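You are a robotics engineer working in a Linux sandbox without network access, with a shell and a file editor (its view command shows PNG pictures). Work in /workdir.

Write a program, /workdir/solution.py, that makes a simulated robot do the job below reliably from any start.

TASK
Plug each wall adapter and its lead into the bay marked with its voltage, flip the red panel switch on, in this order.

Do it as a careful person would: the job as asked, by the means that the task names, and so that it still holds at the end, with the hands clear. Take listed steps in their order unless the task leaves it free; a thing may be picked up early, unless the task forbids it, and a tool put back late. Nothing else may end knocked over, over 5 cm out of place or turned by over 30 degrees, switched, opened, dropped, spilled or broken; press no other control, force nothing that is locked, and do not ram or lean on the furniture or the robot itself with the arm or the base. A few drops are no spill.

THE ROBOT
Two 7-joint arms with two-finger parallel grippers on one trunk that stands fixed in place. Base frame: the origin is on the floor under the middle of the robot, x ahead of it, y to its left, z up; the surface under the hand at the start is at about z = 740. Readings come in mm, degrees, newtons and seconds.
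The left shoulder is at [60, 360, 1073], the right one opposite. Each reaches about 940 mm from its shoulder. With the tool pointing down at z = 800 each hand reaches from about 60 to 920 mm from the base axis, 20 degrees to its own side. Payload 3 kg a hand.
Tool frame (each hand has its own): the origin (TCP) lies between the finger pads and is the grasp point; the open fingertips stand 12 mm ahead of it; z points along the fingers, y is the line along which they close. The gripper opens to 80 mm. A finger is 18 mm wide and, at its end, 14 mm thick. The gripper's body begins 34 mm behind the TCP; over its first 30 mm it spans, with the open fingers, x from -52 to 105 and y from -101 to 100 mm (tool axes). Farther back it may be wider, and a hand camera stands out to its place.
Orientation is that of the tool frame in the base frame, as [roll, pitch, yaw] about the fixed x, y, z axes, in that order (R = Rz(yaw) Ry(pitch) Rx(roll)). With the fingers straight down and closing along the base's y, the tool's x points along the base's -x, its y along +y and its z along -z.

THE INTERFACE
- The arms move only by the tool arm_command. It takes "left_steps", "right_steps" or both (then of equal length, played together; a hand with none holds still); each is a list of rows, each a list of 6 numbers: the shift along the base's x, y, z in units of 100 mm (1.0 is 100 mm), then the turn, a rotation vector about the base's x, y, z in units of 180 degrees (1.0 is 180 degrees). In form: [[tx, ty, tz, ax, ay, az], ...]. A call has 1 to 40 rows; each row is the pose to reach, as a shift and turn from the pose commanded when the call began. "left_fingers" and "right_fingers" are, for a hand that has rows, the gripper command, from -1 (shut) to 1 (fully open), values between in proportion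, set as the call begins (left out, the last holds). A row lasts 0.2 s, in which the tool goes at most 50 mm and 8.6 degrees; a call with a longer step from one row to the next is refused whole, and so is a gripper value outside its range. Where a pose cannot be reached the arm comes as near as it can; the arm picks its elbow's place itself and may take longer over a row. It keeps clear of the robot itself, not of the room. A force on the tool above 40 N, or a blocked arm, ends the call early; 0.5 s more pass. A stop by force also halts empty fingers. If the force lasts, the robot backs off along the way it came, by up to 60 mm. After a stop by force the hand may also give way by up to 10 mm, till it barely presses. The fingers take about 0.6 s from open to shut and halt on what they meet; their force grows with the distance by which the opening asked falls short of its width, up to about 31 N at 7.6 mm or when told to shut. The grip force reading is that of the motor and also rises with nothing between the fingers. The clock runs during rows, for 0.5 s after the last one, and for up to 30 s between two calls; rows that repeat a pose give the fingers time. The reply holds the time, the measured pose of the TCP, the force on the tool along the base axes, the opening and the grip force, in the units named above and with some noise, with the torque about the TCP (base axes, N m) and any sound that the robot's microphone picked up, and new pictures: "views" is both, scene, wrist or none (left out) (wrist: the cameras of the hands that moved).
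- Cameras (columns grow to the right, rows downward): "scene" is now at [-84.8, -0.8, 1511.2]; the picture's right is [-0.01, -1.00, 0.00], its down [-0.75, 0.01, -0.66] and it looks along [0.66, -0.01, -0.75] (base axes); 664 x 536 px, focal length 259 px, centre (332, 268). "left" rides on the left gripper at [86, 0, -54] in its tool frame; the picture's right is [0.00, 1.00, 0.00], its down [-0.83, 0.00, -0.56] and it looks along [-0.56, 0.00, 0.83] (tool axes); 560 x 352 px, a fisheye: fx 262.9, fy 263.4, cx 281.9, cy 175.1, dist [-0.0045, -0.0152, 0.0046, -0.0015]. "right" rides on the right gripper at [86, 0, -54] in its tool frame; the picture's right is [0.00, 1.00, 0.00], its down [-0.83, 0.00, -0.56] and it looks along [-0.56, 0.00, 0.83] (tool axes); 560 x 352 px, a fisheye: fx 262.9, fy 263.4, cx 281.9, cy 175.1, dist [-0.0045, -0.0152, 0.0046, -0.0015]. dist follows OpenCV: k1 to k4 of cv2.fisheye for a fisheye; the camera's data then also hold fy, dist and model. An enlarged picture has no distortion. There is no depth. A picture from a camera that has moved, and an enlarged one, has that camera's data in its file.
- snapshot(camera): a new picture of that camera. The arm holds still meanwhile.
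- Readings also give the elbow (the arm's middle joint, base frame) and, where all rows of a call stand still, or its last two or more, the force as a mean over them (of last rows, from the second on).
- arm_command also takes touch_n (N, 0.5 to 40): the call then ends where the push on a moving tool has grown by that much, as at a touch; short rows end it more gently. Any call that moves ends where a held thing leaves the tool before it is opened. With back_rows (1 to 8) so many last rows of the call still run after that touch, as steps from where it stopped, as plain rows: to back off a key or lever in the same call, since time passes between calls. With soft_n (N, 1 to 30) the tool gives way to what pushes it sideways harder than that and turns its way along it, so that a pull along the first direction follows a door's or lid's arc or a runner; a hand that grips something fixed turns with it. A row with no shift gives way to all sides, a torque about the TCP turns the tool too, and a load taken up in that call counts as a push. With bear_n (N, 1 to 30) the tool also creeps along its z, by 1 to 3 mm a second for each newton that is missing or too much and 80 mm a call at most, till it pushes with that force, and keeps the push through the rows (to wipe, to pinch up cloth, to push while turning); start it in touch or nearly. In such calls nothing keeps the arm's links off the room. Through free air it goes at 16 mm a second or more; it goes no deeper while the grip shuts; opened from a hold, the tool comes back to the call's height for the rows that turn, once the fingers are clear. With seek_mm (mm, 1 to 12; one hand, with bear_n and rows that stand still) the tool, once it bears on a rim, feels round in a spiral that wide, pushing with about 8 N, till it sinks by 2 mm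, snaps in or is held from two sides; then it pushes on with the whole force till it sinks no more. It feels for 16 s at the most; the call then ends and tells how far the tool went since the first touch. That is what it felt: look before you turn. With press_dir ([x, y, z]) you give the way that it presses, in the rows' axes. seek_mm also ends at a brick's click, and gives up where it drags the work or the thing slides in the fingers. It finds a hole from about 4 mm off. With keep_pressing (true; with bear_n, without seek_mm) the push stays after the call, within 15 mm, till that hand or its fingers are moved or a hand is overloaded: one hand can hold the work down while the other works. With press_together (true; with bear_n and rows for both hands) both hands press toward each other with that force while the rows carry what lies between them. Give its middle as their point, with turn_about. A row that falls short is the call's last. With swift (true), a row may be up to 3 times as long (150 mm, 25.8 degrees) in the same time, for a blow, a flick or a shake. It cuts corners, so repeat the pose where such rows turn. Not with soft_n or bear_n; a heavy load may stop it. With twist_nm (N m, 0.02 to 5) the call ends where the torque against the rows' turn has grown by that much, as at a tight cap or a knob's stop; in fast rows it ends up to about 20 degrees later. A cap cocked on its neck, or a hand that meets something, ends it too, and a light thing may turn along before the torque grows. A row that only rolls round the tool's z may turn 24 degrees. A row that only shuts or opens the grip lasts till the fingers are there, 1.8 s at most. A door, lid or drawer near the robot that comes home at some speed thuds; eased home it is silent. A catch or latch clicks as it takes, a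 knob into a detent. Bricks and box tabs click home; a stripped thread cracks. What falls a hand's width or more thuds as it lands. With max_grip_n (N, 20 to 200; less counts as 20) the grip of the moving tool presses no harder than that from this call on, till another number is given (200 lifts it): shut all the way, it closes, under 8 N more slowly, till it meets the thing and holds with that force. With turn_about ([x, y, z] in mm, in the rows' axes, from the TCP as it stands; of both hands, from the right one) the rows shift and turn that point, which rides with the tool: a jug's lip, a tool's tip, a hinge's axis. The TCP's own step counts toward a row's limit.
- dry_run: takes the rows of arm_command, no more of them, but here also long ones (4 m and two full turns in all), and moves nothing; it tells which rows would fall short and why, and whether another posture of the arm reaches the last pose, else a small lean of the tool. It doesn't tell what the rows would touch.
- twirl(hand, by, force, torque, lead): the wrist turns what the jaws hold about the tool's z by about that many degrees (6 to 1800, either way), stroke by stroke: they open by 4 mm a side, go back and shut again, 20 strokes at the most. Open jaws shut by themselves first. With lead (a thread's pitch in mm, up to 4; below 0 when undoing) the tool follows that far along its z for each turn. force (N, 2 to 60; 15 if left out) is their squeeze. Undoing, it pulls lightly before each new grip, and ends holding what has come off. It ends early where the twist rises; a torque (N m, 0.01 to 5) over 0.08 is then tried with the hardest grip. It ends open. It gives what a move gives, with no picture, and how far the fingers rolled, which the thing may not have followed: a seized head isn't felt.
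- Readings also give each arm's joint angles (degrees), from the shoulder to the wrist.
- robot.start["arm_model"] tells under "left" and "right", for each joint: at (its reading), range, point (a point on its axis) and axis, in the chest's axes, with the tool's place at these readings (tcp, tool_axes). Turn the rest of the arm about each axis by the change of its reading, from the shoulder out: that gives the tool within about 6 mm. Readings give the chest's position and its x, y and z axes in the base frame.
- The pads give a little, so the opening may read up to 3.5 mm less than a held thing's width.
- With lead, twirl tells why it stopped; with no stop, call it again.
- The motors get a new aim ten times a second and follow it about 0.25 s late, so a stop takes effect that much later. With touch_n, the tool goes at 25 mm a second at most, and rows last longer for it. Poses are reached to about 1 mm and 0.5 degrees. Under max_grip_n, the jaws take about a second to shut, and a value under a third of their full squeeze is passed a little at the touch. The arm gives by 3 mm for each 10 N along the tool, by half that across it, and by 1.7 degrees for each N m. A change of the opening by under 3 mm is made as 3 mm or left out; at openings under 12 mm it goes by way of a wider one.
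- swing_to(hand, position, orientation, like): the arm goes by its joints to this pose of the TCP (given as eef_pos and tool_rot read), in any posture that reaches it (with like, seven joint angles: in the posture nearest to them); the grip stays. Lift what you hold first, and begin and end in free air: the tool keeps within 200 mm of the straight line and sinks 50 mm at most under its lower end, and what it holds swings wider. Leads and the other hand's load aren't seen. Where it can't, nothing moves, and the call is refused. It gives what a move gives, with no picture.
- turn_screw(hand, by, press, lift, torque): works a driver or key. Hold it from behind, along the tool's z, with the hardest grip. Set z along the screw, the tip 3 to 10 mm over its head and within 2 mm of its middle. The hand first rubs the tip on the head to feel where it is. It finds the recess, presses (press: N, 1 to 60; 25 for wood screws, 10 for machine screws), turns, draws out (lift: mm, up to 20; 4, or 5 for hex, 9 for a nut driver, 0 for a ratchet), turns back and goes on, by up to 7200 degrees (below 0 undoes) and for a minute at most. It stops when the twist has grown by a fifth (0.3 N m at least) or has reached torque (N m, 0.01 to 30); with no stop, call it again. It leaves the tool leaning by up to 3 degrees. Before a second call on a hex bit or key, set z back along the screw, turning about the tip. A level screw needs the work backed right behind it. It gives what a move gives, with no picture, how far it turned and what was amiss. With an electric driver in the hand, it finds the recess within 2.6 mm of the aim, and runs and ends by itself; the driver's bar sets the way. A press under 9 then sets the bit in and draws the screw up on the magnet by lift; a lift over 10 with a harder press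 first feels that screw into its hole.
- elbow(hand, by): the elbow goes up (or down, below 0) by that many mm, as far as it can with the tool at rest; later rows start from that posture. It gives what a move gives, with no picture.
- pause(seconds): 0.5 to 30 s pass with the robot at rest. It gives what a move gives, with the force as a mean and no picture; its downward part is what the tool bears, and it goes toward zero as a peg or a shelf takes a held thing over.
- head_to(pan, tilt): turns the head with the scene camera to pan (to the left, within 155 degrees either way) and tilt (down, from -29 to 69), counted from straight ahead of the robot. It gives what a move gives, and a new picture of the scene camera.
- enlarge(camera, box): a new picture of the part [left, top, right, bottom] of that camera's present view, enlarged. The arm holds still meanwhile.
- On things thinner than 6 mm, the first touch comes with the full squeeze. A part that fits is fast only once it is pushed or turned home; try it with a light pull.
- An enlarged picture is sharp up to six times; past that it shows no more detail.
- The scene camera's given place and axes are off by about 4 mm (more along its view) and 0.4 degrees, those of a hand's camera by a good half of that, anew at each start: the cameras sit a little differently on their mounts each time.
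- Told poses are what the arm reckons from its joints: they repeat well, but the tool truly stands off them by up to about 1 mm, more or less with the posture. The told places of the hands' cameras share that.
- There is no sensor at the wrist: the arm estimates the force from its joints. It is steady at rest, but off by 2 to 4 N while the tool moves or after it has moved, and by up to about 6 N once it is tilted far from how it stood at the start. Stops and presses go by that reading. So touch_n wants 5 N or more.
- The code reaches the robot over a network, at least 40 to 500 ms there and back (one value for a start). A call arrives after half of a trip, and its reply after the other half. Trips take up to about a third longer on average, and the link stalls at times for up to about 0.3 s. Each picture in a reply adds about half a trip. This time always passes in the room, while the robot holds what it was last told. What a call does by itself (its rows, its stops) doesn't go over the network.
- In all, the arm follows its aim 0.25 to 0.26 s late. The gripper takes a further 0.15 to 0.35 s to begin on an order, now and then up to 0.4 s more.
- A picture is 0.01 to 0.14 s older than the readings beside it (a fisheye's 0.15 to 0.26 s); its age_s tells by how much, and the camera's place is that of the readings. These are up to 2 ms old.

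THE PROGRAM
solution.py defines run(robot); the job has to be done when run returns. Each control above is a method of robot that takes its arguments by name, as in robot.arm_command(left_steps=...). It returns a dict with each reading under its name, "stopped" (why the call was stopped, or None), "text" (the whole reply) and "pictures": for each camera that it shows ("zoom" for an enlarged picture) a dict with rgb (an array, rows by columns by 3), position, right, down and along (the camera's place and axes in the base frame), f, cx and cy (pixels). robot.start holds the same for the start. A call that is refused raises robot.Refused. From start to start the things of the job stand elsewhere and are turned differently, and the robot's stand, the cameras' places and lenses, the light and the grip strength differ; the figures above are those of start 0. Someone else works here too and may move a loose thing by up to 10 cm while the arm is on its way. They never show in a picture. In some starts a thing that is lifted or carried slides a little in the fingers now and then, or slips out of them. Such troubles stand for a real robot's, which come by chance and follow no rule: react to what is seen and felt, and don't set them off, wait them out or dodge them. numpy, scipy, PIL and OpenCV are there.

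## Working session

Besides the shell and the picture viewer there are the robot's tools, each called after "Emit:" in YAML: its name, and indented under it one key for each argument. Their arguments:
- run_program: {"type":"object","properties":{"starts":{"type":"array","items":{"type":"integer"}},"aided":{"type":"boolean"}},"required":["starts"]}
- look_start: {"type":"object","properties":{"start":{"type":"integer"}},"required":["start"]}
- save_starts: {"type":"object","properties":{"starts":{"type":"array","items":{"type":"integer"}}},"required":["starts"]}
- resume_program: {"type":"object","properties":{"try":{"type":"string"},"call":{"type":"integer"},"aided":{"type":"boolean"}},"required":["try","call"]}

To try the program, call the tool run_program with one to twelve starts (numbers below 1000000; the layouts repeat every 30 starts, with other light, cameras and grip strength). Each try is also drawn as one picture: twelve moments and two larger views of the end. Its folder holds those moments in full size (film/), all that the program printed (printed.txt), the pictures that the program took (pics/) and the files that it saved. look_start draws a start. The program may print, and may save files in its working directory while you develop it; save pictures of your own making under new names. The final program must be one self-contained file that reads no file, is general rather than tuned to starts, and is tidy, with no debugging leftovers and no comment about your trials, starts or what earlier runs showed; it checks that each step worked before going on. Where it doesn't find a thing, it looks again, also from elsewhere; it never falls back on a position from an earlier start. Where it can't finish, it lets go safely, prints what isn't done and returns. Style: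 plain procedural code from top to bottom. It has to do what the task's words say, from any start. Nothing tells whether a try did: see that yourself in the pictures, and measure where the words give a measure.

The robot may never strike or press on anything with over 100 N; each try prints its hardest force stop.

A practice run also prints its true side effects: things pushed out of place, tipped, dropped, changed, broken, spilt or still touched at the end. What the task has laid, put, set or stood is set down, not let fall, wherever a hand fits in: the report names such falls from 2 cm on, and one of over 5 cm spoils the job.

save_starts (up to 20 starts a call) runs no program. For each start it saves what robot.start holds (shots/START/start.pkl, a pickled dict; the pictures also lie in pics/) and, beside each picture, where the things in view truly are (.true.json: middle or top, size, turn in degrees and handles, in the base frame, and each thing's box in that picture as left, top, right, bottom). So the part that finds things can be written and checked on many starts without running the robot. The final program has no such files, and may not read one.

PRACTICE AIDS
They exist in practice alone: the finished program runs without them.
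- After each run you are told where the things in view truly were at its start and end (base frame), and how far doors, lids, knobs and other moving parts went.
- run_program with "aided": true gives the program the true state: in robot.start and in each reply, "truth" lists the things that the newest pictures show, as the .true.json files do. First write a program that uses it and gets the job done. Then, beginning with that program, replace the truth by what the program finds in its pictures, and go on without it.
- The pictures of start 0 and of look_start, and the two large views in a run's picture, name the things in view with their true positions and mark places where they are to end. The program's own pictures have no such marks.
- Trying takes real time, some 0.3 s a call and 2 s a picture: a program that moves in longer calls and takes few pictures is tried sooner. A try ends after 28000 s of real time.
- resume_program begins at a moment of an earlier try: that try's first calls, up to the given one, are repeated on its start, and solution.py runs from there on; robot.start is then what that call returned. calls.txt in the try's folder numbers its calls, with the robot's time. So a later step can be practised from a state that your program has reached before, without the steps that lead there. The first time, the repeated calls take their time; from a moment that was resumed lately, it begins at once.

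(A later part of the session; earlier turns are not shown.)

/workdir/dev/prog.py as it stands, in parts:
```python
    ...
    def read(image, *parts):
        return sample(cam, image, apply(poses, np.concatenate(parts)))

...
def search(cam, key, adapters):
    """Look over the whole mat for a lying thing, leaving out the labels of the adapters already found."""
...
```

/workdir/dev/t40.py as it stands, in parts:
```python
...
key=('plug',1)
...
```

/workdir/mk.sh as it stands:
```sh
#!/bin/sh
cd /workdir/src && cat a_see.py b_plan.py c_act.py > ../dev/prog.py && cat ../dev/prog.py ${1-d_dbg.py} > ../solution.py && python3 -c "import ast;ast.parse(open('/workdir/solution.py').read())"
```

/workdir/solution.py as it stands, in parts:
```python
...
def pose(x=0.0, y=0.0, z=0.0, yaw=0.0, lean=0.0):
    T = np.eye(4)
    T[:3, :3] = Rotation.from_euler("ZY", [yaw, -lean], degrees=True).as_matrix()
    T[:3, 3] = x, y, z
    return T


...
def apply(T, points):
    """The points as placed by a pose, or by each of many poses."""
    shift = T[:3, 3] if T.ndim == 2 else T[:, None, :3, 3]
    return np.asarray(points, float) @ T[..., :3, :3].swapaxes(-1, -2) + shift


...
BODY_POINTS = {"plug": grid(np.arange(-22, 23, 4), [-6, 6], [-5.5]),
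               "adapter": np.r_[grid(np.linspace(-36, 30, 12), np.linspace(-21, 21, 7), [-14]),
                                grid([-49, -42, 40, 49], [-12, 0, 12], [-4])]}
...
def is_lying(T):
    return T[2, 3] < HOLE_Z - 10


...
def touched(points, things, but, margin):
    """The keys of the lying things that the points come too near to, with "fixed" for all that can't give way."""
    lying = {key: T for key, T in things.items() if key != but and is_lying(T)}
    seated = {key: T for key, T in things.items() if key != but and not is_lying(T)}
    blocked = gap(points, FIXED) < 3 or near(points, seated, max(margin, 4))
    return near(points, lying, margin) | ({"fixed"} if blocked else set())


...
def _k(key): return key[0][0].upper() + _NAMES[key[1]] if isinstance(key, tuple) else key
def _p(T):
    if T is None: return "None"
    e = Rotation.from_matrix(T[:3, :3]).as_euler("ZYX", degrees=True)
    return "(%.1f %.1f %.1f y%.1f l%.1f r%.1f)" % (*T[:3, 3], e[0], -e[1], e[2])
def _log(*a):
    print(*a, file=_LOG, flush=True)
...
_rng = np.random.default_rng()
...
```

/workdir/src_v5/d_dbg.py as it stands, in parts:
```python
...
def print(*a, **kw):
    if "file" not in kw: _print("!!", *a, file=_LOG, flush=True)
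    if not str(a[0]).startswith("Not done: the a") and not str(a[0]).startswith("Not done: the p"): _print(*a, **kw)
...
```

Emit:
run_program:
  starts: [50,51,52,53,54,55,56,57,58,59,64,65]

```text
start 50: the program ran to its end; ended at 510 s after 309 calls; force stops 0; side effects: none; picture: runs/024_start50/film.png
truly, at the start (base frame, mm): five volt lead middle [386.0, 206.0, 743.0]; five volt wall adapter middle [505.0, 211.0, 754.0], turned -103.0 degrees; five volt barrel plug middle [510.0, 153.0, 745.0], turned -103.0 degrees; nine volt lead middle [390.0, 306.0, 743.0]; nine volt wall adapter middle [498.0, 356.0, 754.0], turned -81.0 degrees; nine volt barrel plug middle [525.0, 303.0, 745.0], turned -81.0 degrees; twelve volt lead middle [419.0, 38.0, 743.0]; twelve volt wall adapter middle [526.0, 90.0, 754.0], turned -80.0 degrees; twelve volt barrel plug middle [553.0, 38.0, 745.0], turned -80.0 degrees; fifteen volt lead middle [464.0, -227.0, 743.0]; fifteen volt wall adapter middle [566.0, -167.0, 754.0], turned -75.0 degrees; fifteen volt barrel plug middle [598.0, -217.0, 745.0], turned -75.0 degrees; nineteen volt lead middle [387.0, -18.0, 744.0]; nineteen volt wall adapter middle [505.0, -35.0, 754.0], turned -114.0 degrees; nineteen volt barrel plug middle [498.0, -95.0, 745.0], turned -114.0 degrees; red panel switch middle [624.0, -237.0, 792.0], turned to -25.0 degrees (shut -25.0, open 25.0)
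truly, at the end (base frame, mm): five volt lead middle [503.0, 305.0, 759.0]; five volt wall adapter middle [614.0, 324.0, 780.0], turned -90.0 degrees; five volt barrel plug middle [632.0, 272.0, 780.0], turned -90.0 degrees; nine volt lead middle [503.0, 195.0, 759.0]; nine volt wall adapter middle [614.0, 212.0, 780.0], turned -90.0 degrees; nine volt barrel plug middle [632.0, 160.0, 780.0], turned -90.0 degrees; twelve volt lead middle [503.0, 80.0, 759.0]; twelve volt wall adapter middle [614.0, 99.0, 780.0], turned -89.0 degrees; twelve volt barrel plug middle [632.0, 48.0, 780.0], turned -89.0 degrees; fifteen volt lead middle [503.0, -32.0, 759.0]; fifteen volt wall adapter middle [614.0, -12.0, 780.0], turned -90.0 degrees; fifteen volt barrel plug middle [632.0, -64.0, 780.0], turned -90.0 degrees; nineteen volt lead middle [503.0, -141.0, 759.0]; nineteen volt wall adapter middle [614.0, -124.0, 780.0], turned -90.0 degrees; nineteen volt barrel plug middle [632.0, -176.0, 780.0], turned -90.0 degrees; red panel switch middle [624.0, -237.0, 812.0], turned to 24.9 degrees (shut -25.0, open 25.0)
truly, parts that move: red panel switch turns from -25 (shut) to 25 (open) degrees: -25 at the start, -25 to 24.9 on the way, 24.9 at the end
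Done: all is plugged in and the switch is on

start 51: the program ran to its end; ended at 484 s after 310 calls; force stops 0; side effects: none; picture: runs/024_start51/film.png
truly, at the start (base frame, mm): five volt lead middle [405.0, 200.0, 743.0]; five volt wall adapter middle [512.0, 251.0, 754.0], turned -79.0 degrees; five volt barrel plug middle [540.0, 199.0, 745.0], turned -81.0 degrees; nine volt lead middle [339.0, 406.0, 743.0]; nine volt wall adapter middle [452.0, 369.0, 754.0], turned -124.0 degrees; nine volt barrel plug middle [436.0, 313.0, 745.0], turned -124.0 degrees; twelve volt lead middle [392.0, 127.0, 744.0]; twelve volt wall adapter middle [510.0, 145.0, 754.0], turned -97.0 degrees; twelve volt barrel plug middle [521.0, 86.0, 745.0], turned -97.0 degrees; fifteen volt lead middle [361.0, -109.0, 743.0]; fifteen volt wall adapter middle [475.0, -73.0, 754.0], turned -88.0 degrees; fifteen volt barrel plug middle [494.0, -129.0, 745.0], turned -88.0 degrees; nineteen volt lead middle [393.0, -9.0, 743.0]; nineteen volt wall adapter middle [504.0, 34.0, 754.0], turned -84.0 degrees; nineteen volt barrel plug middle [527.0, -20.0, 745.0], turned -84.0 degrees; red panel switch middle [574.0, -187.0, 792.0], turned to -25.0 degrees (shut -25.0, open 25.0)
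truly, at the end (base frame, mm): five volt lead middle [453.0, 353.0, 759.0]; five volt wall adapter middle [564.0, 374.0, 780.0], turned -90.0 degrees; five volt barrel plug middle [582.0, 321.0, 780.0], turned -89.0 degrees; nine volt lead middle [453.0, 244.0, 760.0]; nine volt wall adapter middle [565.0, 262.0, 780.0], turned -90.0 degrees; nine volt barrel plug middle [582.0, 210.0, 781.0], turned -90.0 degrees; twelve volt lead middle [453.0, 133.0, 759.0]; twelve volt wall adapter middle [564.0, 150.0, 780.0], turned -90.0 degrees; twelve volt barrel plug middle [582.0, 98.0, 780.0], turned -90.0 degrees; fifteen volt lead middle [453.0, 21.0, 759.0]; fifteen volt wall adapter middle [564.0, 38.0, 780.0], turned -90.0 degrees; fifteen volt barrel plug middle [582.0, -14.0, 780.0], turned -90.0 degrees; nineteen volt lead middle [453.0, -92.0, 759.0]; nineteen volt wall adapter middle [564.0, -74.0, 780.0], turned -90.0 degrees; nineteen volt barrel plug middle [582.0, -126.0, 780.0], turned -90.0 degrees; red panel switch middle [574.0, -187.0, 812.0], turned to 24.9 degrees (shut -25.0, open 25.0)
truly, parts that move: red panel switch turns from -25 (shut) to 25 (open) degrees: -25 at the start, -25 to 24.9 on the way, 24.9 at the end
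Done: all is plugged in and the switch is on

start 52: the program ran to its end; ended at 526 s after 337 calls; force stops 0; side effects: none; picture: runs/024_start52/film.png
truly, at the start (base frame, mm): five volt lead middle [273.0, 101.0, 742.0]; five volt wall adapter middle [362.0, 179.0, 754.0], turned -64.0 degrees; five volt barrel plug middle [402.0, 138.0, 745.0], turned -64.0 degrees; nine volt lead middle [329.0, 337.0, 743.0]; nine volt wall adapter middle [448.0, 343.0, 754.0], turned -103.0 degrees; nine volt barrel plug middle [453.0, 284.0, 745.0], turned -103.0 degrees; twelve volt lead middle [390.0, 72.0, 743.0]; twelve volt wall adapter middle [503.0, 117.0, 754.0], turned -97.0 degrees; twelve volt barrel plug middle [514.0, 59.0, 745.0], turned -97.0 degrees; fifteen volt lead middle [352.0, -216.0, 743.0]; fifteen volt wall adapter middle [453.0, -153.0, 754.0], turned -73.0 degrees; fifteen volt barrel plug middle [486.0, -201.0, 745.0], turned -73.0 degrees; nineteen volt lead middle [383.0, -87.0, 743.0]; nineteen volt wall adapter middle [493.0, -41.0, 754.0], turned -83.0 degrees; nineteen volt barrel plug middle [517.0, -94.0, 745.0], turned -83.0 degrees; red panel switch middle [574.0, -237.0, 792.0], turned to -25.0 degrees (shut -25.0, open 25.0)
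truly, at the end (base frame, mm): five volt lead middle [454.0, 304.0, 756.0]; five volt wall adapter middle [564.0, 324.0, 780.0], turned -90.0 degrees; five volt barrel plug middle [582.0, 272.0, 779.0], turned -89.0 degrees; nine volt lead middle [453.0, 196.0, 758.0]; nine volt wall adapter middle [564.0, 212.0, 780.0], turned -90.0 degrees; nine volt barrel plug middle [582.0, 160.0, 779.0], turned -90.0 degrees; twelve volt lead middle [456.0, 53.0, 758.0]; twelve volt wall adapter middle [564.0, 100.0, 780.0], turned -90.0 degrees; twelve volt barrel plug middle [582.0, 48.0, 779.0], turned -89.0 degrees; fifteen volt lead middle [453.0, -30.0, 759.0]; fifteen volt wall adapter middle [564.0, -12.0, 780.0], turned -90.0 degrees; fifteen volt barrel plug middle [582.0, -64.0, 780.0], turned -90.0 degrees; nineteen volt lead middle [453.0, -142.0, 759.0]; nineteen volt wall adapter middle [564.0, -124.0, 780.0], turned -90.0 degrees; nineteen volt barrel plug middle [582.0, -176.0, 780.0], turned -90.0 degrees; red panel switch middle [574.0, -237.0, 812.0], turned to 24.9 degrees (shut -25.0, open 25.0)
truly, parts that move: red panel switch turns from -25 (shut) to 25 (open) degrees: -25 at the start, -25 to 24.9 on the way, 24.9 at the end
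Trouble with the plug for bay 4 from the switch: the fingers met something on the way down
Done: all is plugged in and the switch is on

start 53: the program ran to its end; ended at 559 s after 323 calls; force stops 0; side effects: none; picture: runs/024_start53/film.png
truly, at the start (base frame, mm): five volt lead middle [541.0, 146.0, 743.0]; five volt wall adapter middle [658.0, 168.0, 754.0], turned -95.0 degrees; five volt barrel plug middle [671.0, 111.0, 745.0], turned -95.0 degrees; nine volt lead middle [514.0, 301.0, 743.0]; nine volt wall adapter middle [631.0, 285.0, 754.0], turned -113.0 degrees; nine volt barrel plug middle [625.0, 226.0, 745.0], turned -113.0 degrees; twelve volt lead middle [471.0, 18.0, 744.0]; twelve volt wall adapter middle [581.0, 61.0, 754.0], turned -83.0 degrees; twelve volt barrel plug middle [604.0, 8.0, 745.0], turned -87.0 degrees; fifteen volt lead middle [512.0, -239.0, 743.0]; fifteen volt wall adapter middle [623.0, -198.0, 754.0], turned -85.0 degrees; fifteen volt barrel plug middle [646.0, -252.0, 745.0], turned -85.0 degrees; nineteen volt lead middle [495.0, -52.0, 744.0]; nineteen volt wall adapter middle [614.0, -51.0, 754.0], turned -105.0 degrees; nineteen volt barrel plug middle [617.0, -110.0, 745.0], turned -105.0 degrees; red panel switch middle [724.0, -287.0, 792.0], turned to -25.0 degrees (shut -25.0, open 25.0)
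truly, at the end (base frame, mm): five volt lead middle [603.0, 256.0, 759.0]; five volt wall adapter middle [715.0, 274.0, 780.0], turned -90.0 degrees; five volt barrel plug middle [732.0, 222.0, 780.0], turned -90.0 degrees; nine volt lead middle [604.0, 148.0, 760.0]; nine volt wall adapter middle [714.0, 162.0, 780.0], turned -90.0 degrees; nine volt barrel plug middle [732.0, 110.0, 781.0], turned -91.0 degrees; twelve volt lead middle [617.0, -14.0, 758.0]; twelve volt wall adapter middle [714.0, 50.0, 780.0], turned -90.0 degrees; twelve volt barrel plug middle [732.0, -2.0, 780.0], turned -90.0 degrees; fifteen volt lead middle [602.0, -93.0, 760.0]; fifteen volt wall adapter middle [714.0, -62.0, 780.0], turned -90.0 degrees; fifteen volt barrel plug middle [732.0, -114.0, 780.0], turned -90.0 degrees; nineteen volt lead middle [647.0, -140.0, 762.0]; nineteen volt wall adapter middle [714.0, -174.0, 780.0], turned -90.0 degrees; nineteen volt barrel plug middle [732.0, -226.0, 780.0], turned -90.0 degrees; red panel switch middle [724.0, -287.0, 812.0], turned to 24.9 degrees (shut -25.0, open 25.0)
truly, parts that move: red panel switch turns from -25 (shut) to 25 (open) degrees: -25 at the start, -25 to 24.9 on the way, 24.9 at the end
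Done: all is plugged in and the switch is on

start 54: the program ran to its end; ended at 503 s after 304 calls; force stops 0; side effects: none; picture: runs/024_start54/film.png
truly, at the start (base frame, mm): five volt lead middle [353.0, 253.0, 743.0]; five volt wall adapter middle [471.0, 266.0, 754.0], turned -99.0 degrees; five volt barrel plug middle [480.0, 208.0, 745.0], turned -99.0 degrees; nine volt lead middle [364.0, 359.0, 743.0]; nine volt wall adapter middle [471.0, 412.0, 754.0], turned -79.0 degrees; nine volt barrel plug middle [499.0, 360.0, 745.0], turned -79.0 degrees; twelve volt lead middle [342.0, 102.0, 743.0]; twelve volt wall adapter middle [450.0, 151.0, 754.0], turned -81.0 degrees; twelve volt barrel plug middle [476.0, 98.0, 745.0], turned -81.0 degrees; fifteen volt lead middle [344.0, -168.0, 743.0]; fifteen volt wall adapter middle [447.0, -109.0, 754.0], turned -76.0 degrees; fifteen volt barrel plug middle [478.0, -159.0, 745.0], turned -76.0 degrees; nineteen volt lead middle [403.0, -39.0, 743.0]; nineteen volt wall adapter middle [500.0, 4.0, 754.0], turned -65.0 degrees; nineteen volt barrel plug middle [540.0, -39.0, 745.0], turned -65.0 degrees; red panel switch middle [574.0, -187.0, 792.0], turned to -25.0 degrees (shut -25.0, open 25.0)
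truly, at the end (base frame, mm): five volt lead middle [453.0, 356.0, 759.0]; five volt wall adapter middle [564.0, 374.0, 780.0], turned -90.0 degrees; five volt barrel plug middle [582.0, 322.0, 780.0], turned -91.0 degrees; nine volt lead middle [453.0, 245.0, 759.0]; nine volt wall adapter middle [564.0, 262.0, 780.0], turned -90.0 degrees; nine volt barrel plug middle [582.0, 210.0, 780.0], turned -90.0 degrees; twelve volt lead middle [453.0, 132.0, 759.0]; twelve volt wall adapter middle [564.0, 150.0, 780.0], turned -90.0 degrees; twelve volt barrel plug middle [582.0, 98.0, 780.0], turned -91.0 degrees; fifteen volt lead middle [453.0, 20.0, 759.0]; fifteen volt wall adapter middle [564.0, 38.0, 780.0], turned -90.0 degrees; fifteen volt barrel plug middle [582.0, -14.0, 780.0], turned -90.0 degrees; nineteen volt lead middle [467.0, -61.0, 760.0]; nineteen volt wall adapter middle [564.0, -74.0, 780.0], turned -90.0 degrees; nineteen volt barrel plug middle [582.0, -126.0, 780.0], turned -90.0 degrees; red panel switch middle [574.0, -187.0, 812.0], turned to 24.9 degrees (shut -25.0, open 25.0)
truly, parts that move: red panel switch turns from -25 (shut) to 25 (open) degrees: -25 at the start, -25 to 24.9 on the way, 24.9 at the end
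Done: all is plugged in and the switch is on

start 55: the program ran to its end; ended at 509 s after 337 calls; force stops 0; side effects: none; picture: runs/024_start55/film.png
truly, at the start (base frame, mm): five volt lead middle [409.0, 239.0, 743.0]; five volt wall adapter middle [506.0, 308.0, 754.0], turned -70.0 degrees; five volt barrel plug middle [542.0, 262.0, 745.0], turned -70.0 degrees; nine volt lead middle [512.0, 400.0, 743.0]; nine volt wall adapter middle [603.0, 475.0, 754.0], turned -66.0 degrees; nine volt barrel plug middle [642.0, 431.0, 745.0], turned -66.0 degrees; twelve volt lead middle [475.0, 152.0, 743.0]; twelve volt wall adapter middle [583.0, 202.0, 754.0], turned -81.0 degrees; twelve volt barrel plug middle [609.0, 149.0, 745.0], turned -81.0 degrees; fifteen volt lead middle [514.0, -152.0, 743.0]; fifteen volt wall adapter middle [615.0, -90.0, 754.0], turned -74.0 degrees; fifteen volt barrel plug middle [647.0, -139.0, 745.0], turned -74.0 degrees; nineteen volt lead middle [468.0, 19.0, 743.0]; nineteen volt wall adapter middle [567.0, 85.0, 754.0], turned -72.0 degrees; nineteen volt barrel plug middle [601.0, 37.0, 745.0], turned -72.0 degrees; red panel switch middle [674.0, -137.0, 792.0], turned to -25.0 degrees (shut -25.0, open 25.0)
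truly, at the end (base frame, mm): five volt lead middle [553.0, 405.0, 759.0]; five volt wall adapter middle [665.0, 424.0, 780.0], turned -90.0 degrees; five volt barrel plug middle [682.0, 372.0, 780.0], turned -90.0 degrees; nine volt lead middle [553.0, 292.0, 759.0]; nine volt wall adapter middle [665.0, 312.0, 780.0], turned -90.0 degrees; nine volt barrel plug middle [682.0, 260.0, 780.0], turned -90.0 degrees; twelve volt lead middle [553.0, 182.0, 759.0]; twelve volt wall adapter middle [664.0, 200.0, 780.0], turned -90.0 degrees; twelve volt barrel plug middle [682.0, 148.0, 780.0], turned -90.0 degrees; fifteen volt lead middle [553.0, 69.0, 759.0]; fifteen volt wall adapter middle [664.0, 88.0, 780.0], turned -90.0 degrees; fifteen volt barrel plug middle [682.0, 36.0, 780.0], turned -91.0 degrees; nineteen volt lead middle [553.0, -42.0, 759.0]; nineteen volt wall adapter middle [664.0, -24.0, 780.0], turned -90.0 degrees; nineteen volt barrel plug middle [682.0, -76.0, 780.0], turned -90.0 degrees; red panel switch middle [674.0, -137.0, 812.0], turned to 24.9 degrees (shut -25.0, open 25.0)
truly, parts that move: red panel switch turns from -25 (shut) to 25 (open) degrees: -25 at the start, -25 to 24.9 on the way, 24.9 at the end
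Done: all is plugged in and the switch is on

start 56: the program ran to its end; ended at 495 s after 296 calls; force stops 0; side effects: none; picture: runs/024_start56/film.png
truly, at the start (base frame, mm): five volt lead middle [467.0, 298.0, 744.0]; five volt wall adapter middle [584.0, 319.0, 754.0], turned -96.0 degrees; five volt barrel plug middle [596.0, 261.0, 745.0], turned -96.0 degrees; nine volt lead middle [476.0, 344.0, 743.0]; nine volt wall adapter middle [564.0, 423.0, 754.0], turned -63.0 degrees; nine volt barrel plug middle [605.0, 382.0, 745.0], turned -64.0 degrees; twelve volt lead middle [440.0, 192.0, 743.0]; twelve volt wall adapter middle [559.0, 199.0, 754.0], turned -102.0 degrees; twelve volt barrel plug middle [564.0, 141.0, 745.0], turned -102.0 degrees; fifteen volt lead middle [495.0, -129.0, 743.0]; fifteen volt wall adapter middle [586.0, -51.0, 754.0], turned -65.0 degrees; fifteen volt barrel plug middle [625.0, -94.0, 745.0], turned -65.0 degrees; nineteen volt lead middle [471.0, 36.0, 743.0]; nineteen volt wall adapter middle [584.0, 75.0, 754.0], turned -87.0 degrees; nineteen volt barrel plug middle [605.0, 20.0, 745.0], turned -87.0 degrees; red panel switch middle [674.0, -137.0, 792.0], turned to -25.0 degrees (shut -25.0, open 25.0)
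truly, at the end (base frame, mm): five volt lead middle [554.0, 404.0, 757.0]; five volt wall adapter middle [664.0, 424.0, 780.0], turned -90.0 degrees; five volt barrel plug middle [682.0, 372.0, 780.0], turned -91.0 degrees; nine volt lead middle [553.0, 295.0, 759.0]; nine volt wall adapter middle [664.0, 312.0, 780.0], turned -90.0 degrees; nine volt barrel plug middle [682.0, 260.0, 780.0], turned -90.0 degrees; twelve volt lead middle [553.0, 182.0, 760.0]; twelve volt wall adapter middle [664.0, 200.0, 780.0], turned -90.0 degrees; twelve volt barrel plug middle [682.0, 148.0, 780.0], turned -90.0 degrees; fifteen volt lead middle [553.0, 69.0, 759.0]; fifteen volt wall adapter middle [664.0, 88.0, 780.0], turned -90.0 degrees; fifteen volt barrel plug middle [682.0, 36.0, 780.0], turned -90.0 degrees; nineteen volt lead middle [553.0, -42.0, 759.0]; nineteen volt wall adapter middle [664.0, -24.0, 780.0], turned -90.0 degrees; nineteen volt barrel plug middle [682.0, -76.0, 780.0], turned -90.0 degrees; red panel switch middle [674.0, -137.0, 812.0], turned to 24.9 degrees (shut -25.0, open 25.0)
truly, parts that move: red panel switch turns from -25 (shut) to 25 (open) degrees: -25 at the start, -25 to 24.9 on the way, 24.9 at the end
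Done: all is plugged in and the switch is on

start 57: the program ran to its end; ended at 489 s after 309 calls; force stops 0; side effects: none; picture: runs/024_start57/film.png
truly, at the start (base frame, mm): five volt lead middle [348.0, 218.0, 743.0]; five volt wall adapter middle [457.0, 266.0, 754.0], turned -81.0 degrees; five volt barrel plug middle [483.0, 214.0, 745.0], turned -81.0 degrees; nine volt lead middle [459.0, 308.0, 743.0]; nine volt wall adapter middle [547.0, 356.0, 754.0], turned -55.0 degrees; nine volt barrel plug middle [594.0, 320.0, 745.0], turned -55.0 degrees; twelve volt lead middle [436.0, 90.0, 743.0]; twelve volt wall adapter middle [536.0, 155.0, 754.0], turned -72.0 degrees; twelve volt barrel plug middle [570.0, 107.0, 745.0], turned -72.0 degrees; fifteen volt lead middle [398.0, -170.0, 743.0]; fifteen volt wall adapter middle [507.0, -123.0, 754.0], turned -82.0 degrees; fifteen volt barrel plug middle [532.0, -176.0, 745.0], turned -82.0 degrees; nineteen volt lead middle [437.0, -27.0, 743.0]; nineteen volt wall adapter middle [551.0, 5.0, 754.0], turned -90.0 degrees; nineteen volt barrel plug middle [569.0, -51.0, 745.0], turned -90.0 degrees; red panel switch middle [624.0, -187.0, 792.0], turned to -25.0 degrees (shut -25.0, open 25.0)
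truly, at the end (base frame, mm): five volt lead middle [503.0, 356.0, 759.0]; five volt wall adapter middle [615.0, 374.0, 780.0], turned -90.0 degrees; five volt barrel plug middle [632.0, 322.0, 780.0], turned -90.0 degrees; nine volt lead middle [513.0, 269.0, 759.0]; nine volt wall adapter middle [614.0, 262.0, 780.0], turned -90.0 degrees; nine volt barrel plug middle [632.0, 210.0, 780.0], turned -90.0 degrees; twelve volt lead middle [503.0, 131.0, 759.0]; twelve volt wall adapter middle [614.0, 150.0, 780.0], turned -90.0 degrees; twelve volt barrel plug middle [632.0, 98.0, 780.0], turned -90.0 degrees; fifteen volt lead middle [503.0, 17.0, 759.0]; fifteen volt wall adapter middle [614.0, 38.0, 780.0], turned -90.0 degrees; fifteen volt barrel plug middle [632.0, -14.0, 780.0], turned -90.0 degrees; nineteen volt lead middle [503.0, -92.0, 759.0]; nineteen volt wall adapter middle [614.0, -74.0, 780.0], turned -90.0 degrees; nineteen volt barrel plug middle [632.0, -126.0, 780.0], turned -90.0 degrees; red panel switch middle [624.0, -187.0, 812.0], turned to 24.9 degrees (shut -25.0, open 25.0)
truly, parts that move: red panel switch turns from -25 (shut) to 25 (open) degrees: -25 at the start, -25 to 24.9 on the way, 24.9 at the end
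Done: all is plugged in and the switch is on

start 58: the program ran to its end; ended at 479 s after 297 calls; force stops 0; side effects: none; picture: runs/024_start58/film.png
truly, at the start (base frame, mm): five volt lead middle [379.0, 130.0, 743.0]; five volt wall adapter middle [493.0, 164.0, 754.0], turned -89.0 degrees; five volt barrel plug middle [512.0, 108.0, 745.0], turned -89.0 degrees; nine volt lead middle [443.0, 309.0, 743.0]; nine volt wall adapter middle [562.0, 320.0, 754.0], turned -100.0 degrees; nine volt barrel plug middle [569.0, 262.0, 745.0], turned -100.0 degrees; twelve volt lead middle [399.0, 1.0, 743.0]; twelve volt wall adapter middle [511.0, 41.0, 754.0], turned -86.0 degrees; twelve volt barrel plug middle [533.0, -13.0, 745.0], turned -86.0 degrees; fifteen volt lead middle [460.0, -297.0, 743.0]; fifteen volt wall adapter middle [571.0, -255.0, 754.0], turned -85.0 degrees; fifteen volt barrel plug middle [594.0, -309.0, 745.0], turned -85.0 degrees; nineteen volt lead middle [418.0, -160.0, 743.0]; nineteen volt wall adapter middle [507.0, -82.0, 754.0], turned -64.0 degrees; nineteen volt barrel plug middle [548.0, -125.0, 745.0], turned -64.0 degrees; red panel switch middle [624.0, -287.0, 792.0], turned to -25.0 degrees (shut -25.0, open 25.0)
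truly, at the end (base frame, mm): five volt lead middle [503.0, 254.0, 760.0]; five volt wall adapter middle [614.0, 274.0, 780.0], turned -90.0 degrees; five volt barrel plug middle [632.0, 222.0, 780.0], turned -90.0 degrees; nine volt lead middle [503.0, 145.0, 759.0]; nine volt wall adapter middle [614.0, 162.0, 780.0], turned -90.0 degrees; nine volt barrel plug middle [632.0, 110.0, 780.0], turned -90.0 degrees; twelve volt lead middle [503.0, 32.0, 759.0]; twelve volt wall adapter middle [614.0, 50.0, 780.0], turned -90.0 degrees; twelve volt barrel plug middle [632.0, -2.0, 780.0], turned -89.0 degrees; fifteen volt lead middle [505.0, -76.0, 759.0]; fifteen volt wall adapter middle [614.0, -62.0, 780.0], turned -90.0 degrees; fifteen volt barrel plug middle [632.0, -114.0, 780.0], turned -91.0 degrees; nineteen volt lead middle [503.0, -193.0, 760.0]; nineteen volt wall adapter middle [614.0, -174.0, 780.0], turned -90.0 degrees; nineteen volt barrel plug middle [632.0, -226.0, 780.0], turned -90.0 degrees; red panel switch middle [624.0, -287.0, 812.0], turned to 24.9 degrees (shut -25.0, open 25.0)
truly, parts that move: red panel switch turns from -25 (shut) to 25 (open) degrees: -25 at the start, -25 to 24.9 on the way, 24.9 at the end
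Done: all is plugged in and the switch is on

start 59: the program ran to its end; ended at 461 s after 295 calls; force stops 0; side effects: none; picture: runs/024_start59/film.png
truly, at the start (base frame, mm): five volt lead middle [387.0, 141.0, 743.0]; five volt wall adapter middle [489.0, 201.0, 754.0], turned -75.0 degrees; five volt barrel plug middle [521.0, 152.0, 745.0], turned -75.0 degrees; nine volt lead middle [434.0, 352.0, 743.0]; nine volt wall adapter middle [552.0, 338.0, 754.0], turned -112.0 degrees; nine volt barrel plug middle [547.0, 279.0, 745.0], turned -112.0 degrees; twelve volt lead middle [415.0, 63.0, 743.0]; twelve volt wall adapter middle [528.0, 99.0, 754.0], turned -88.0 degrees; twelve volt barrel plug middle [548.0, 44.0, 745.0], turned -88.0 degrees; fifteen volt lead middle [515.0, -197.0, 743.0]; fifteen volt wall adapter middle [624.0, -150.0, 754.0], turned -82.0 degrees; fifteen volt barrel plug middle [649.0, -203.0, 745.0], turned -82.0 degrees; nineteen volt lead middle [487.0, -69.0, 743.0]; nineteen volt wall adapter middle [591.0, -12.0, 754.0], turned -77.0 degrees; nineteen volt barrel plug middle [621.0, -62.0, 745.0], turned -77.0 degrees; red panel switch middle [674.0, -237.0, 792.0], turned to -25.0 degrees (shut -25.0, open 25.0)
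truly, at the end (base frame, mm): five volt lead middle [553.0, 306.0, 760.0]; five volt wall adapter middle [665.0, 324.0, 780.0], turned -90.0 degrees; five volt barrel plug middle [682.0, 272.0, 780.0], turned -92.0 degrees; nine volt lead middle [553.0, 195.0, 759.0]; nine volt wall adapter middle [664.0, 212.0, 780.0], turned -90.0 degrees; nine volt barrel plug middle [682.0, 160.0, 780.0], turned -90.0 degrees; twelve volt lead middle [553.0, 82.0, 760.0]; twelve volt wall adapter middle [664.0, 99.0, 780.0], turned -89.0 degrees; twelve volt barrel plug middle [682.0, 48.0, 780.0], turned -90.0 degrees; fifteen volt lead middle [574.0, -11.0, 762.0]; fifteen volt wall adapter middle [664.0, -12.0, 780.0], turned -90.0 degrees; fifteen volt barrel plug middle [682.0, -64.0, 780.0], turned -90.0 degrees; nineteen volt lead middle [553.0, -141.0, 759.0]; nineteen volt wall adapter middle [664.0, -124.0, 780.0], turned -90.0 degrees; nineteen volt barrel plug middle [682.0, -176.0, 780.0], turned -90.0 degrees; red panel switch middle [674.0, -237.0, 812.0], turned to 24.9 degrees (shut -25.0, open 25.0)
truly, parts that move: red panel switch turns from -25 (shut) to 25 (open) degrees: -25 at the start, -25 to 24.9 on the way, 24.9 at the end
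Done: all is plugged in and the switch is on

start 64: the program ran to its end; ended at 608 s after 310 calls; force stops 0; side effects: none; picture: runs/024_start64/film.png
truly, at the start (base frame, mm): five volt lead middle [342.0, 133.0, 743.0]; five volt wall adapter middle [457.0, 164.0, 754.0], turned -90.0 degrees; five volt barrel plug middle [475.0, 108.0, 745.0], turned -90.0 degrees; nine volt lead middle [409.0, 307.0, 743.0]; nine volt wall adapter middle [527.0, 317.0, 754.0], turned -101.0 degrees; nine volt barrel plug middle [534.0, 258.0, 745.0], turned -101.0 degrees; twelve volt lead middle [410.0, 37.0, 743.0]; twelve volt wall adapter middle [527.0, 60.0, 754.0], turned -94.0 degrees; twelve volt barrel plug middle [541.0, 3.0, 745.0], turned -94.0 degrees; fifteen volt lead middle [418.0, -224.0, 743.0]; fifteen volt wall adapter middle [534.0, -251.0, 754.0], turned -119.0 degrees; fifteen volt barrel plug middle [523.0, -309.0, 745.0], turned -119.0 degrees; nineteen volt lead middle [421.0, -65.0, 743.0]; nineteen volt wall adapter middle [539.0, -52.0, 754.0], turned -99.0 degrees; nineteen volt barrel plug middle [548.0, -110.0, 745.0], turned -99.0 degrees; red panel switch middle [624.0, -287.0, 792.0], turned to -25.0 degrees (shut -25.0, open 25.0)
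truly, at the end (base frame, mm): five volt lead middle [503.0, 257.0, 759.0]; five volt wall adapter middle [614.0, 274.0, 780.0], turned -90.0 degrees; five volt barrel plug middle [632.0, 222.0, 780.0], turned -90.0 degrees; nine volt lead middle [504.0, 146.0, 759.0]; nine volt wall adapter middle [614.0, 162.0, 780.0], turned -90.0 degrees; nine volt barrel plug middle [632.0, 110.0, 780.0], turned -90.0 degrees; twelve volt lead middle [503.0, 33.0, 759.0]; twelve volt wall adapter middle [614.0, 50.0, 780.0], turned -91.0 degrees; twelve volt barrel plug middle [632.0, -2.0, 780.0], turned -90.0 degrees; fifteen volt lead middle [503.0, -79.0, 759.0]; fifteen volt wall adapter middle [614.0, -62.0, 780.0], turned -90.0 degrees; fifteen volt barrel plug middle [632.0, -114.0, 780.0], turned -90.0 degrees; nineteen volt lead middle [503.0, -193.0, 760.0]; nineteen volt wall adapter middle [614.0, -174.0, 780.0], turned -90.0 degrees; nineteen volt barrel plug middle [632.0, -226.0, 780.0], turned -89.0 degrees; red panel switch middle [624.0, -287.0, 812.0], turned to 24.9 degrees (shut -25.0, open 25.0)
truly, parts that move: red panel switch turns from -25 (shut) to 25 (open) degrees: -25 at the start, -25 to 24.9 on the way, 24.9 at the end
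Trouble with the adapter for bay 4 from the switch: it slipped out of the fingers
Done: all is plugged in and the switch is on

start 65: the program ran to its end; ended at 491 s after 324 calls; force stops 0; side effects: none; picture: runs/024_start65/film.png
truly, at the start (base frame, mm): five volt lead middle [395.0, 71.0, 743.0]; five volt wall adapter middle [484.0, 150.0, 754.0], turned -64.0 degrees; five volt barrel plug middle [525.0, 108.0, 745.0], turned -64.0 degrees; nine volt lead middle [460.0, 245.0, 743.0]; nine volt wall adapter middle [579.0, 248.0, 754.0], turned -104.0 degrees; nine volt barrel plug middle [583.0, 190.0, 745.0], turned -104.0 degrees; twelve volt lead middle [494.0, 19.0, 743.0]; twelve volt wall adapter middle [607.0, 54.0, 754.0], turned -88.0 degrees; twelve volt barrel plug middle [627.0, -1.0, 745.0], turned -88.0 degrees; fifteen volt lead middle [452.0, -229.0, 743.0]; fifteen volt wall adapter middle [570.0, -211.0, 754.0], turned -97.0 degrees; fifteen volt barrel plug middle [581.0, -268.0, 745.0], turned -97.0 degrees; nineteen volt lead middle [517.0, -134.0, 743.0]; nineteen volt wall adapter middle [614.0, -65.0, 754.0], turned -70.0 degrees; nineteen volt barrel plug middle [650.0, -111.0, 745.0], turned -70.0 degrees; red panel switch middle [674.0, -287.0, 792.0], turned to -25.0 degrees (shut -25.0, open 25.0)
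truly, at the end (base frame, mm): five volt lead middle [553.0, 255.0, 759.0]; five volt wall adapter middle [664.0, 273.0, 780.0], turned -90.0 degrees; five volt barrel plug middle [682.0, 222.0, 780.0], turned -91.0 degrees; nine volt lead middle [553.0, 145.0, 759.0]; nine volt wall adapter middle [664.0, 162.0, 780.0], turned -90.0 degrees; nine volt barrel plug middle [682.0, 110.0, 780.0], turned -90.0 degrees; twelve volt lead middle [553.0, 30.0, 759.0]; twelve volt wall adapter middle [664.0, 49.0, 780.0], turned -89.0 degrees; twelve volt barrel plug middle [682.0, -2.0, 780.0], turned -90.0 degrees; fifteen volt lead middle [553.0, -80.0, 759.0]; fifteen volt wall adapter middle [664.0, -62.0, 780.0], turned -90.0 degrees; fifteen volt barrel plug middle [682.0, -114.0, 780.0], turned -90.0 degrees; nineteen volt lead middle [553.0, -191.0, 759.0]; nineteen volt wall adapter middle [664.0, -174.0, 780.0], turned -90.0 degrees; nineteen volt barrel plug middle [682.0, -226.0, 780.0], turned -90.0 degrees; red panel switch middle [674.0, -287.0, 812.0], turned to 24.9 degrees (shut -25.0, open 25.0)
truly, parts that move: red panel switch turns from -25 (shut) to 25 (open) degrees: -25 at the start, -25 to 24.9 on the way, 24.9 at the end
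Done: all is plugged in and the switch is on
```

```bash
cd /workdir && python3 - <<'EOF'
import glob,re,numpy as np
for f in sorted(glob.glob('runs/019_*/log.txt')+glob.glob('runs/024_*/log.txt')):
    L=open(f).read().split('\n')
    F=[np.linalg.norm(eval(m.group(1))) for l in L for m in [re.search(r' F (\[[^\]]*\])',l)] if m]
    seeks=sum('seek_mm' in l for l in L); snaps=sum('snap' in l and 'heard' in l for l in L); pushes=sum("'touch_n': 38" in l for l in L)
    other={m for l in L for m in re.findall(r"heard: ([^']*)",l)}
    print(f[5:-8], 'Fmax %.0f'%max(F),'seeks',seeks,'snaps',snaps,'extra pushes',pushes-20,'missing',sum('MISSING' in l for l in L),'refused',sum('REFUSED' in l for l in L),'pulls',sum("'pull'" in l and l.startswith('JOB') for l in L),'jobs',sum(l.startswith('JOB') for l in L)-1,'switch',sum(l.startswith('SWITCH') for l in L),other)
EOF
grep -n -B14 -A12 "fingers met" runs/024_start52/log.txt | grep -v "      off" | sed -e 's/q \[[^]]*\]//' | cut -c1-250
```

```text
019_start102 Fmax 25 seeks 2 snaps 10 extra pushes -2 missing 0 refused 0 pulls 1 jobs 18 switch 1 {'snap', 'click'}
019_start103 Fmax 25 seeks 1 snaps 10 extra pushes -1 missing 0 refused 0 pulls 0 jobs 17 switch 1 {'snap', 'click'}
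019_start130 Fmax 24 seeks 2 snaps 10 extra pushes -2 missing 0 refused 0 pulls 0 jobs 19 switch 1 {'snap', 'click'}
019_start61 Fmax 26 seeks 3 snaps 10 extra pushes -2 missing 0 refused 0 pulls 0 jobs 18 switch 1 {'snap', 'click'}
019_start63 Fmax 26 seeks 0 snaps 10 extra pushes 0 missing 0 refused 0 pulls 0 jobs 17 switch 1 {'snap', 'click'}
019_start74 Fmax 19 seeks 0 snaps 10 extra pushes 0 missing 0 refused 0 pulls 0 jobs 16 switch 1 {'snap', 'click'}
019_start77 Fmax 27 seeks 1 snaps 10 extra pushes 4 missing 0 refused 0 pulls 1 jobs 20 switch 1 {'snap', 'click'}
019_start78 Fmax 29 seeks 1 snaps 10 extra pushes -1 missing 0 refused 0 pulls 0 jobs 16 switch 1 {'snap', 'click'}
019_start92 Fmax 26 seeks 1 snaps 10 extra pushes -1 missing 0 refused 0 pulls 0 jobs 18 switch 1 {'snap', 'click'}
019_start96 Fmax 27 seeks 5 snaps 10 extra pushes -5 missing 0 refused 0 pulls 0 jobs 19 switch 1 {'snap', 'click'}
019_start97 Fmax 23 seeks 0 snaps 10 extra pushes 0 missing 0 refused 0 pulls 0 jobs 17 switch 1 {'snap', 'click'}
019_start99 Fmax 26 seeks 3 snaps 10 extra pushes -1 missing 0 refused 0 pulls 0 jobs 16 switch 1 {'snap', 'click'}
024_start50 Fmax 22 seeks 1 snaps 10 extra pushes -1 missing 0 refused 0 pulls 1 jobs 17 switch 1 {'snap', 'click'}
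024_start51 Fmax 26 seeks 3 snaps 10 extra pushes -2 missing 0 refused 0 pulls 0 jobs 17 switch 1 {'snap', 'click'}
024_start52 Fmax 23 seeks 1 snaps 10 extra pushes 0 missing 0 refused 0 pulls 0 jobs 19 switch 1 {'snap', 'click'}
024_start53 Fmax 25 seeks 1 snaps 10 extra pushes -1 missing 0 refused 0 pulls 0 jobs 18 switch 1 {'snap', 'click'}
024_start54 Fmax 31 seeks 3 snaps 10 extra pushes -2 missing 0 refused 0 pulls 0 jobs 16 switch 1 {'snap', 'click'}
024_start55 Fmax 27 seeks 0 snaps 10 extra pushes 0 missing 0 refused 0 pulls 1 jobs 19 switch 1 {'snap', 'click'}
024_start56 Fmax 24 seeks 4 snaps 10 extra pushes -4 missing 0 refused 0 pulls 0 jobs 16 switch 1 {'snap', 'click'}
024_start57 Fmax 23 seeks 0 snaps 10 extra pushes 0 missing 0 refused 0 pulls 0 jobs 17 switch 1 {'snap', 'click'}
024_start58 Fmax 25 seeks 2 snaps 10 extra pushes 0 missing 0 refused 0 pulls 0 jobs 16 switch 1 {'snap', 'click'}
024_start59 Fmax 29 seeks 2 snaps 10 extra pushes -2 missing 0 refused 0 pulls 0 jobs 16 switch 1 {'snap', 'click'}
024_start64 Fmax 29 seeks 1 snaps 10 extra pushes 1 missing 0 refused 0 pulls 0 jobs 17 switch 1 {'snap', 'click'}
024_start65 Fmax 31 seeks 3 snaps 10 extra pushes -2 missing 0 refused 0 pulls 0 jobs 18 switch 1 {'snap', 'click'}
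388-  228 enlarge {'camera': 'scene', 'box': [172, 181, 325, 307]} 
389-  229 enlarge {'camera': 'scene', 'box': [291, 176, 443, 301]} 
390-SURVEY A19*(-30.5 0.0 -0) A15*(-30.5 0.0 -0) A12(-149.1 344.5 -0) A9(-151.4 662.8 -0) A5*(-30.5 0.0 -0) P19*(-9.5 0.0 -0) P15*(-10.0 0.0 -0) P12(-118.1 286.4 0) P9(-168.6 607.5 8) P5*(-11.0 0.0 -0) 
391-JOB ('P9', ('take', False)) for 9
392-  230 t361 swi l (-110.2 606.7 935.6 y8.3 l25.0 r0.1) F [-0.8, -0.7, -1.6] w 52.7  {'position': [485.3620505337853, 367.91280661139365, 935.0], 'orientation': [180.0, -25.00000000000001, 8.712917896531904], 'like': [-82.54517712393692, 58.0, 58.0
393-  231 t364 arm l (-174.3 606.9 816.3 y8.4 l25.2 r-0.2) F [-1.3, -1.5, -0.8] w 17.6  {'left_fingers': -0.55} 
395-  232 enlarge {'camera': 'left', 'box': [206, 133, 358, 289]} 
396-  233 t365 arm l (-175.0 607.1 789.7 y7.9 l25.2 r-0.2) F [0.4, -1.6, -0.4] w 17.6   
398-  234 t368 arm l (-174.4 607.4 759.3 y8.0 l25.2 r-0.3) F [0.6, -1.2, 2.0] w 17.6  {'touch_n': 9} ['stopped in row 4 (left hand): TOUCH']
400-  235 t369 arm l (-174.4 607.3 759.0 y8.1 l24.9 r-0.2) F [0.7, -1.5, 3.2] w 17.6  {'touch_n': 9} ['stopped in row 5 (left hand): TOUCH']
402:!! Trouble with the plug for bay 4 from the switch: the fingers met something on the way down
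403-  236 t370 arm l (-174.3 607.3 758.9 y8.1 l24.9 r-0.2) F [0.4, -1.4, 3.8] w 17.6  {'left_fingers': -0.55} 
404-  237 t372 arm l (-110.1 606.8 933.4 y7.9 l24.7 r0.2) F [-0.6, -0.6, -1.4] w 17.6   
406-  238 t374 swi l (24.6 637.7 1040.1 y-0.4 l15.0 r-0.2) F [0.4, -0.8, -1.5] w 17.6  {'position': [620.0, 400.0, 1040.0], 'orientation': [180.0, -14.999999999999996, 0.0], 'like': [-88.0, 58.0, 58.0, 135.0, -125.0, 32.0, -104.0]} 
407-  239 enlarge {'camera': 'scene', 'box': [172, 181, 325, 307]} 
408-  240 enlarge {'camera': 'scene', 'box': [291, 176, 443, 301]} 
409-SURVEY A19*(-30.5 0.0 -0) A15*(-30.5 0.0 -0) A12(-149.2 344.5 -0) A9(-151.6 662.8 -0) A5*(-30.5 0.0 -0) P19*(-9.5 0.0 -0) P15*(-9.0 0.0 -0) P12(-118.1 286.4 -0) P9(-168.7 607.4 7) P5*(-11.0 0.0 -0) 
410-JOB ('P9', ('take', False)) for 9
411-  241 t378 swi l (-110.1 606.9 935.0 y7.5 l25.2 r-0.1) F [0.3, -0.5, -0.8] w 17.6  {'position': [485.36198060564755, 367.92318162135336, 935.0], 'orientation': [180.0, -24.999999999999996, 7.8769519408505015], 'like': [-82.54694087563007, 58.0, 5
412-  242 t381 arm l (-174.3 606.5 817.5 y7.7 l24.9 r-0.2) F [-0.1, 0.0, -1.6] w 17.6  {'left_fingers': -0.55} 
414-  243 enlarge {'camera': 'left', 'box': [206, 133, 357, 287]} 
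```

```bash
cd /workdir && python3 - <<'EOF'
import glob,re,numpy as np
for f in sorted(glob.glob('runs/01[279]_*/log.txt')+glob.glob('runs/024_*/log.txt')):
    prev=None;job=None
    for l in open(f):
        if l.startswith('JOB'): job=l.strip()
        if l.startswith('SURVEY'):
            d={m[0]:np.array(m[2].split(),float) for m in re.findall(r'([AP]\d+)([*^]?)\(([^)]*)\)',l) if not m[1]}
            if prev:
                jk=re.search(r"'[AP](\d+)'",job).group(1)
                for k in d:
                    if k in prev and k[1:]!=jk and np.linalg.norm((d[k]-prev[k])[:2])>12: print(f[5:-8],job,k,prev[k],d[k])
            prev=d
EOF
```

```text
Traceback (most recent call last):
  File "<stdin>", line 9, in <module>
AttributeError: 'NoneType' object has no attribute 'group'
```

```bash
cd /workdir && python3 - <<'EOF'
import glob,re,numpy as np
for f in sorted(glob.glob('runs/01[279]_*/log.txt')+glob.glob('runs/024_*/log.txt')):
    prev=None;job=None
    for l in open(f):
        if l.startswith('JOB'): job=l.strip()
        if l.startswith('SURVEY'):
            d={m[0]:np.array(m[2].split(),float) for m in re.findall(r'([AP]\d+)([*^]?)\(([^)]*)\)',l) if not m[1]}
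            m=job and re.search(r"[AP](\d+)",job)
            if prev and m:
                jk=m.group(1)
                for k in d:
                    if k in prev and k[1:]!=jk and np.linalg.norm((d[k]-prev[k])[:2])>12: print(f[5:-8],job,k,prev[k],d[k])
            prev=d
EOF
```

```text
024_start55 JOB ('P15', ('pull', False)) for 19 P9 [-51.6 568.5  24. ] [-34.  576.2  24. ]
024_start55 JOB ('P15', ('take', False)) for 19 P9 [-34.  576.2  24. ] [-51.7 568.4  24. ]
```

```bash
cd /workdir && ./mk.sh && cat >> solution.py <<'EOF'
_do_job = do_job
def do_job(robot, world, key, how, goes_in):
    if _rng.random() < 0.4 and is_lying(world["things"][key]) and not world["tries"][key, how]:
        for _ in range(50):
            a, r = _rng.uniform(0, 6.28), _rng.uniform(15, 100)
            T = pose(r * np.cos(a), r * np.sin(a)) @ world["things"][key] @ pose(yaw=_rng.uniform(-25, 25))
            if -260 < T[0, 3] < -80 and -50 < T[1, 3] < 660 and not touched(apply(T, BODY_POINTS[key[0]]), world["things"], key, 3):
                _log("FAKE", _k(key), _p(world["things"][key]), "->", _p(T)); world["things"][key] = T
                break
    return _do_job(robot, world, key, how, goes_in)
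EOF
```

```text
(no output)
```

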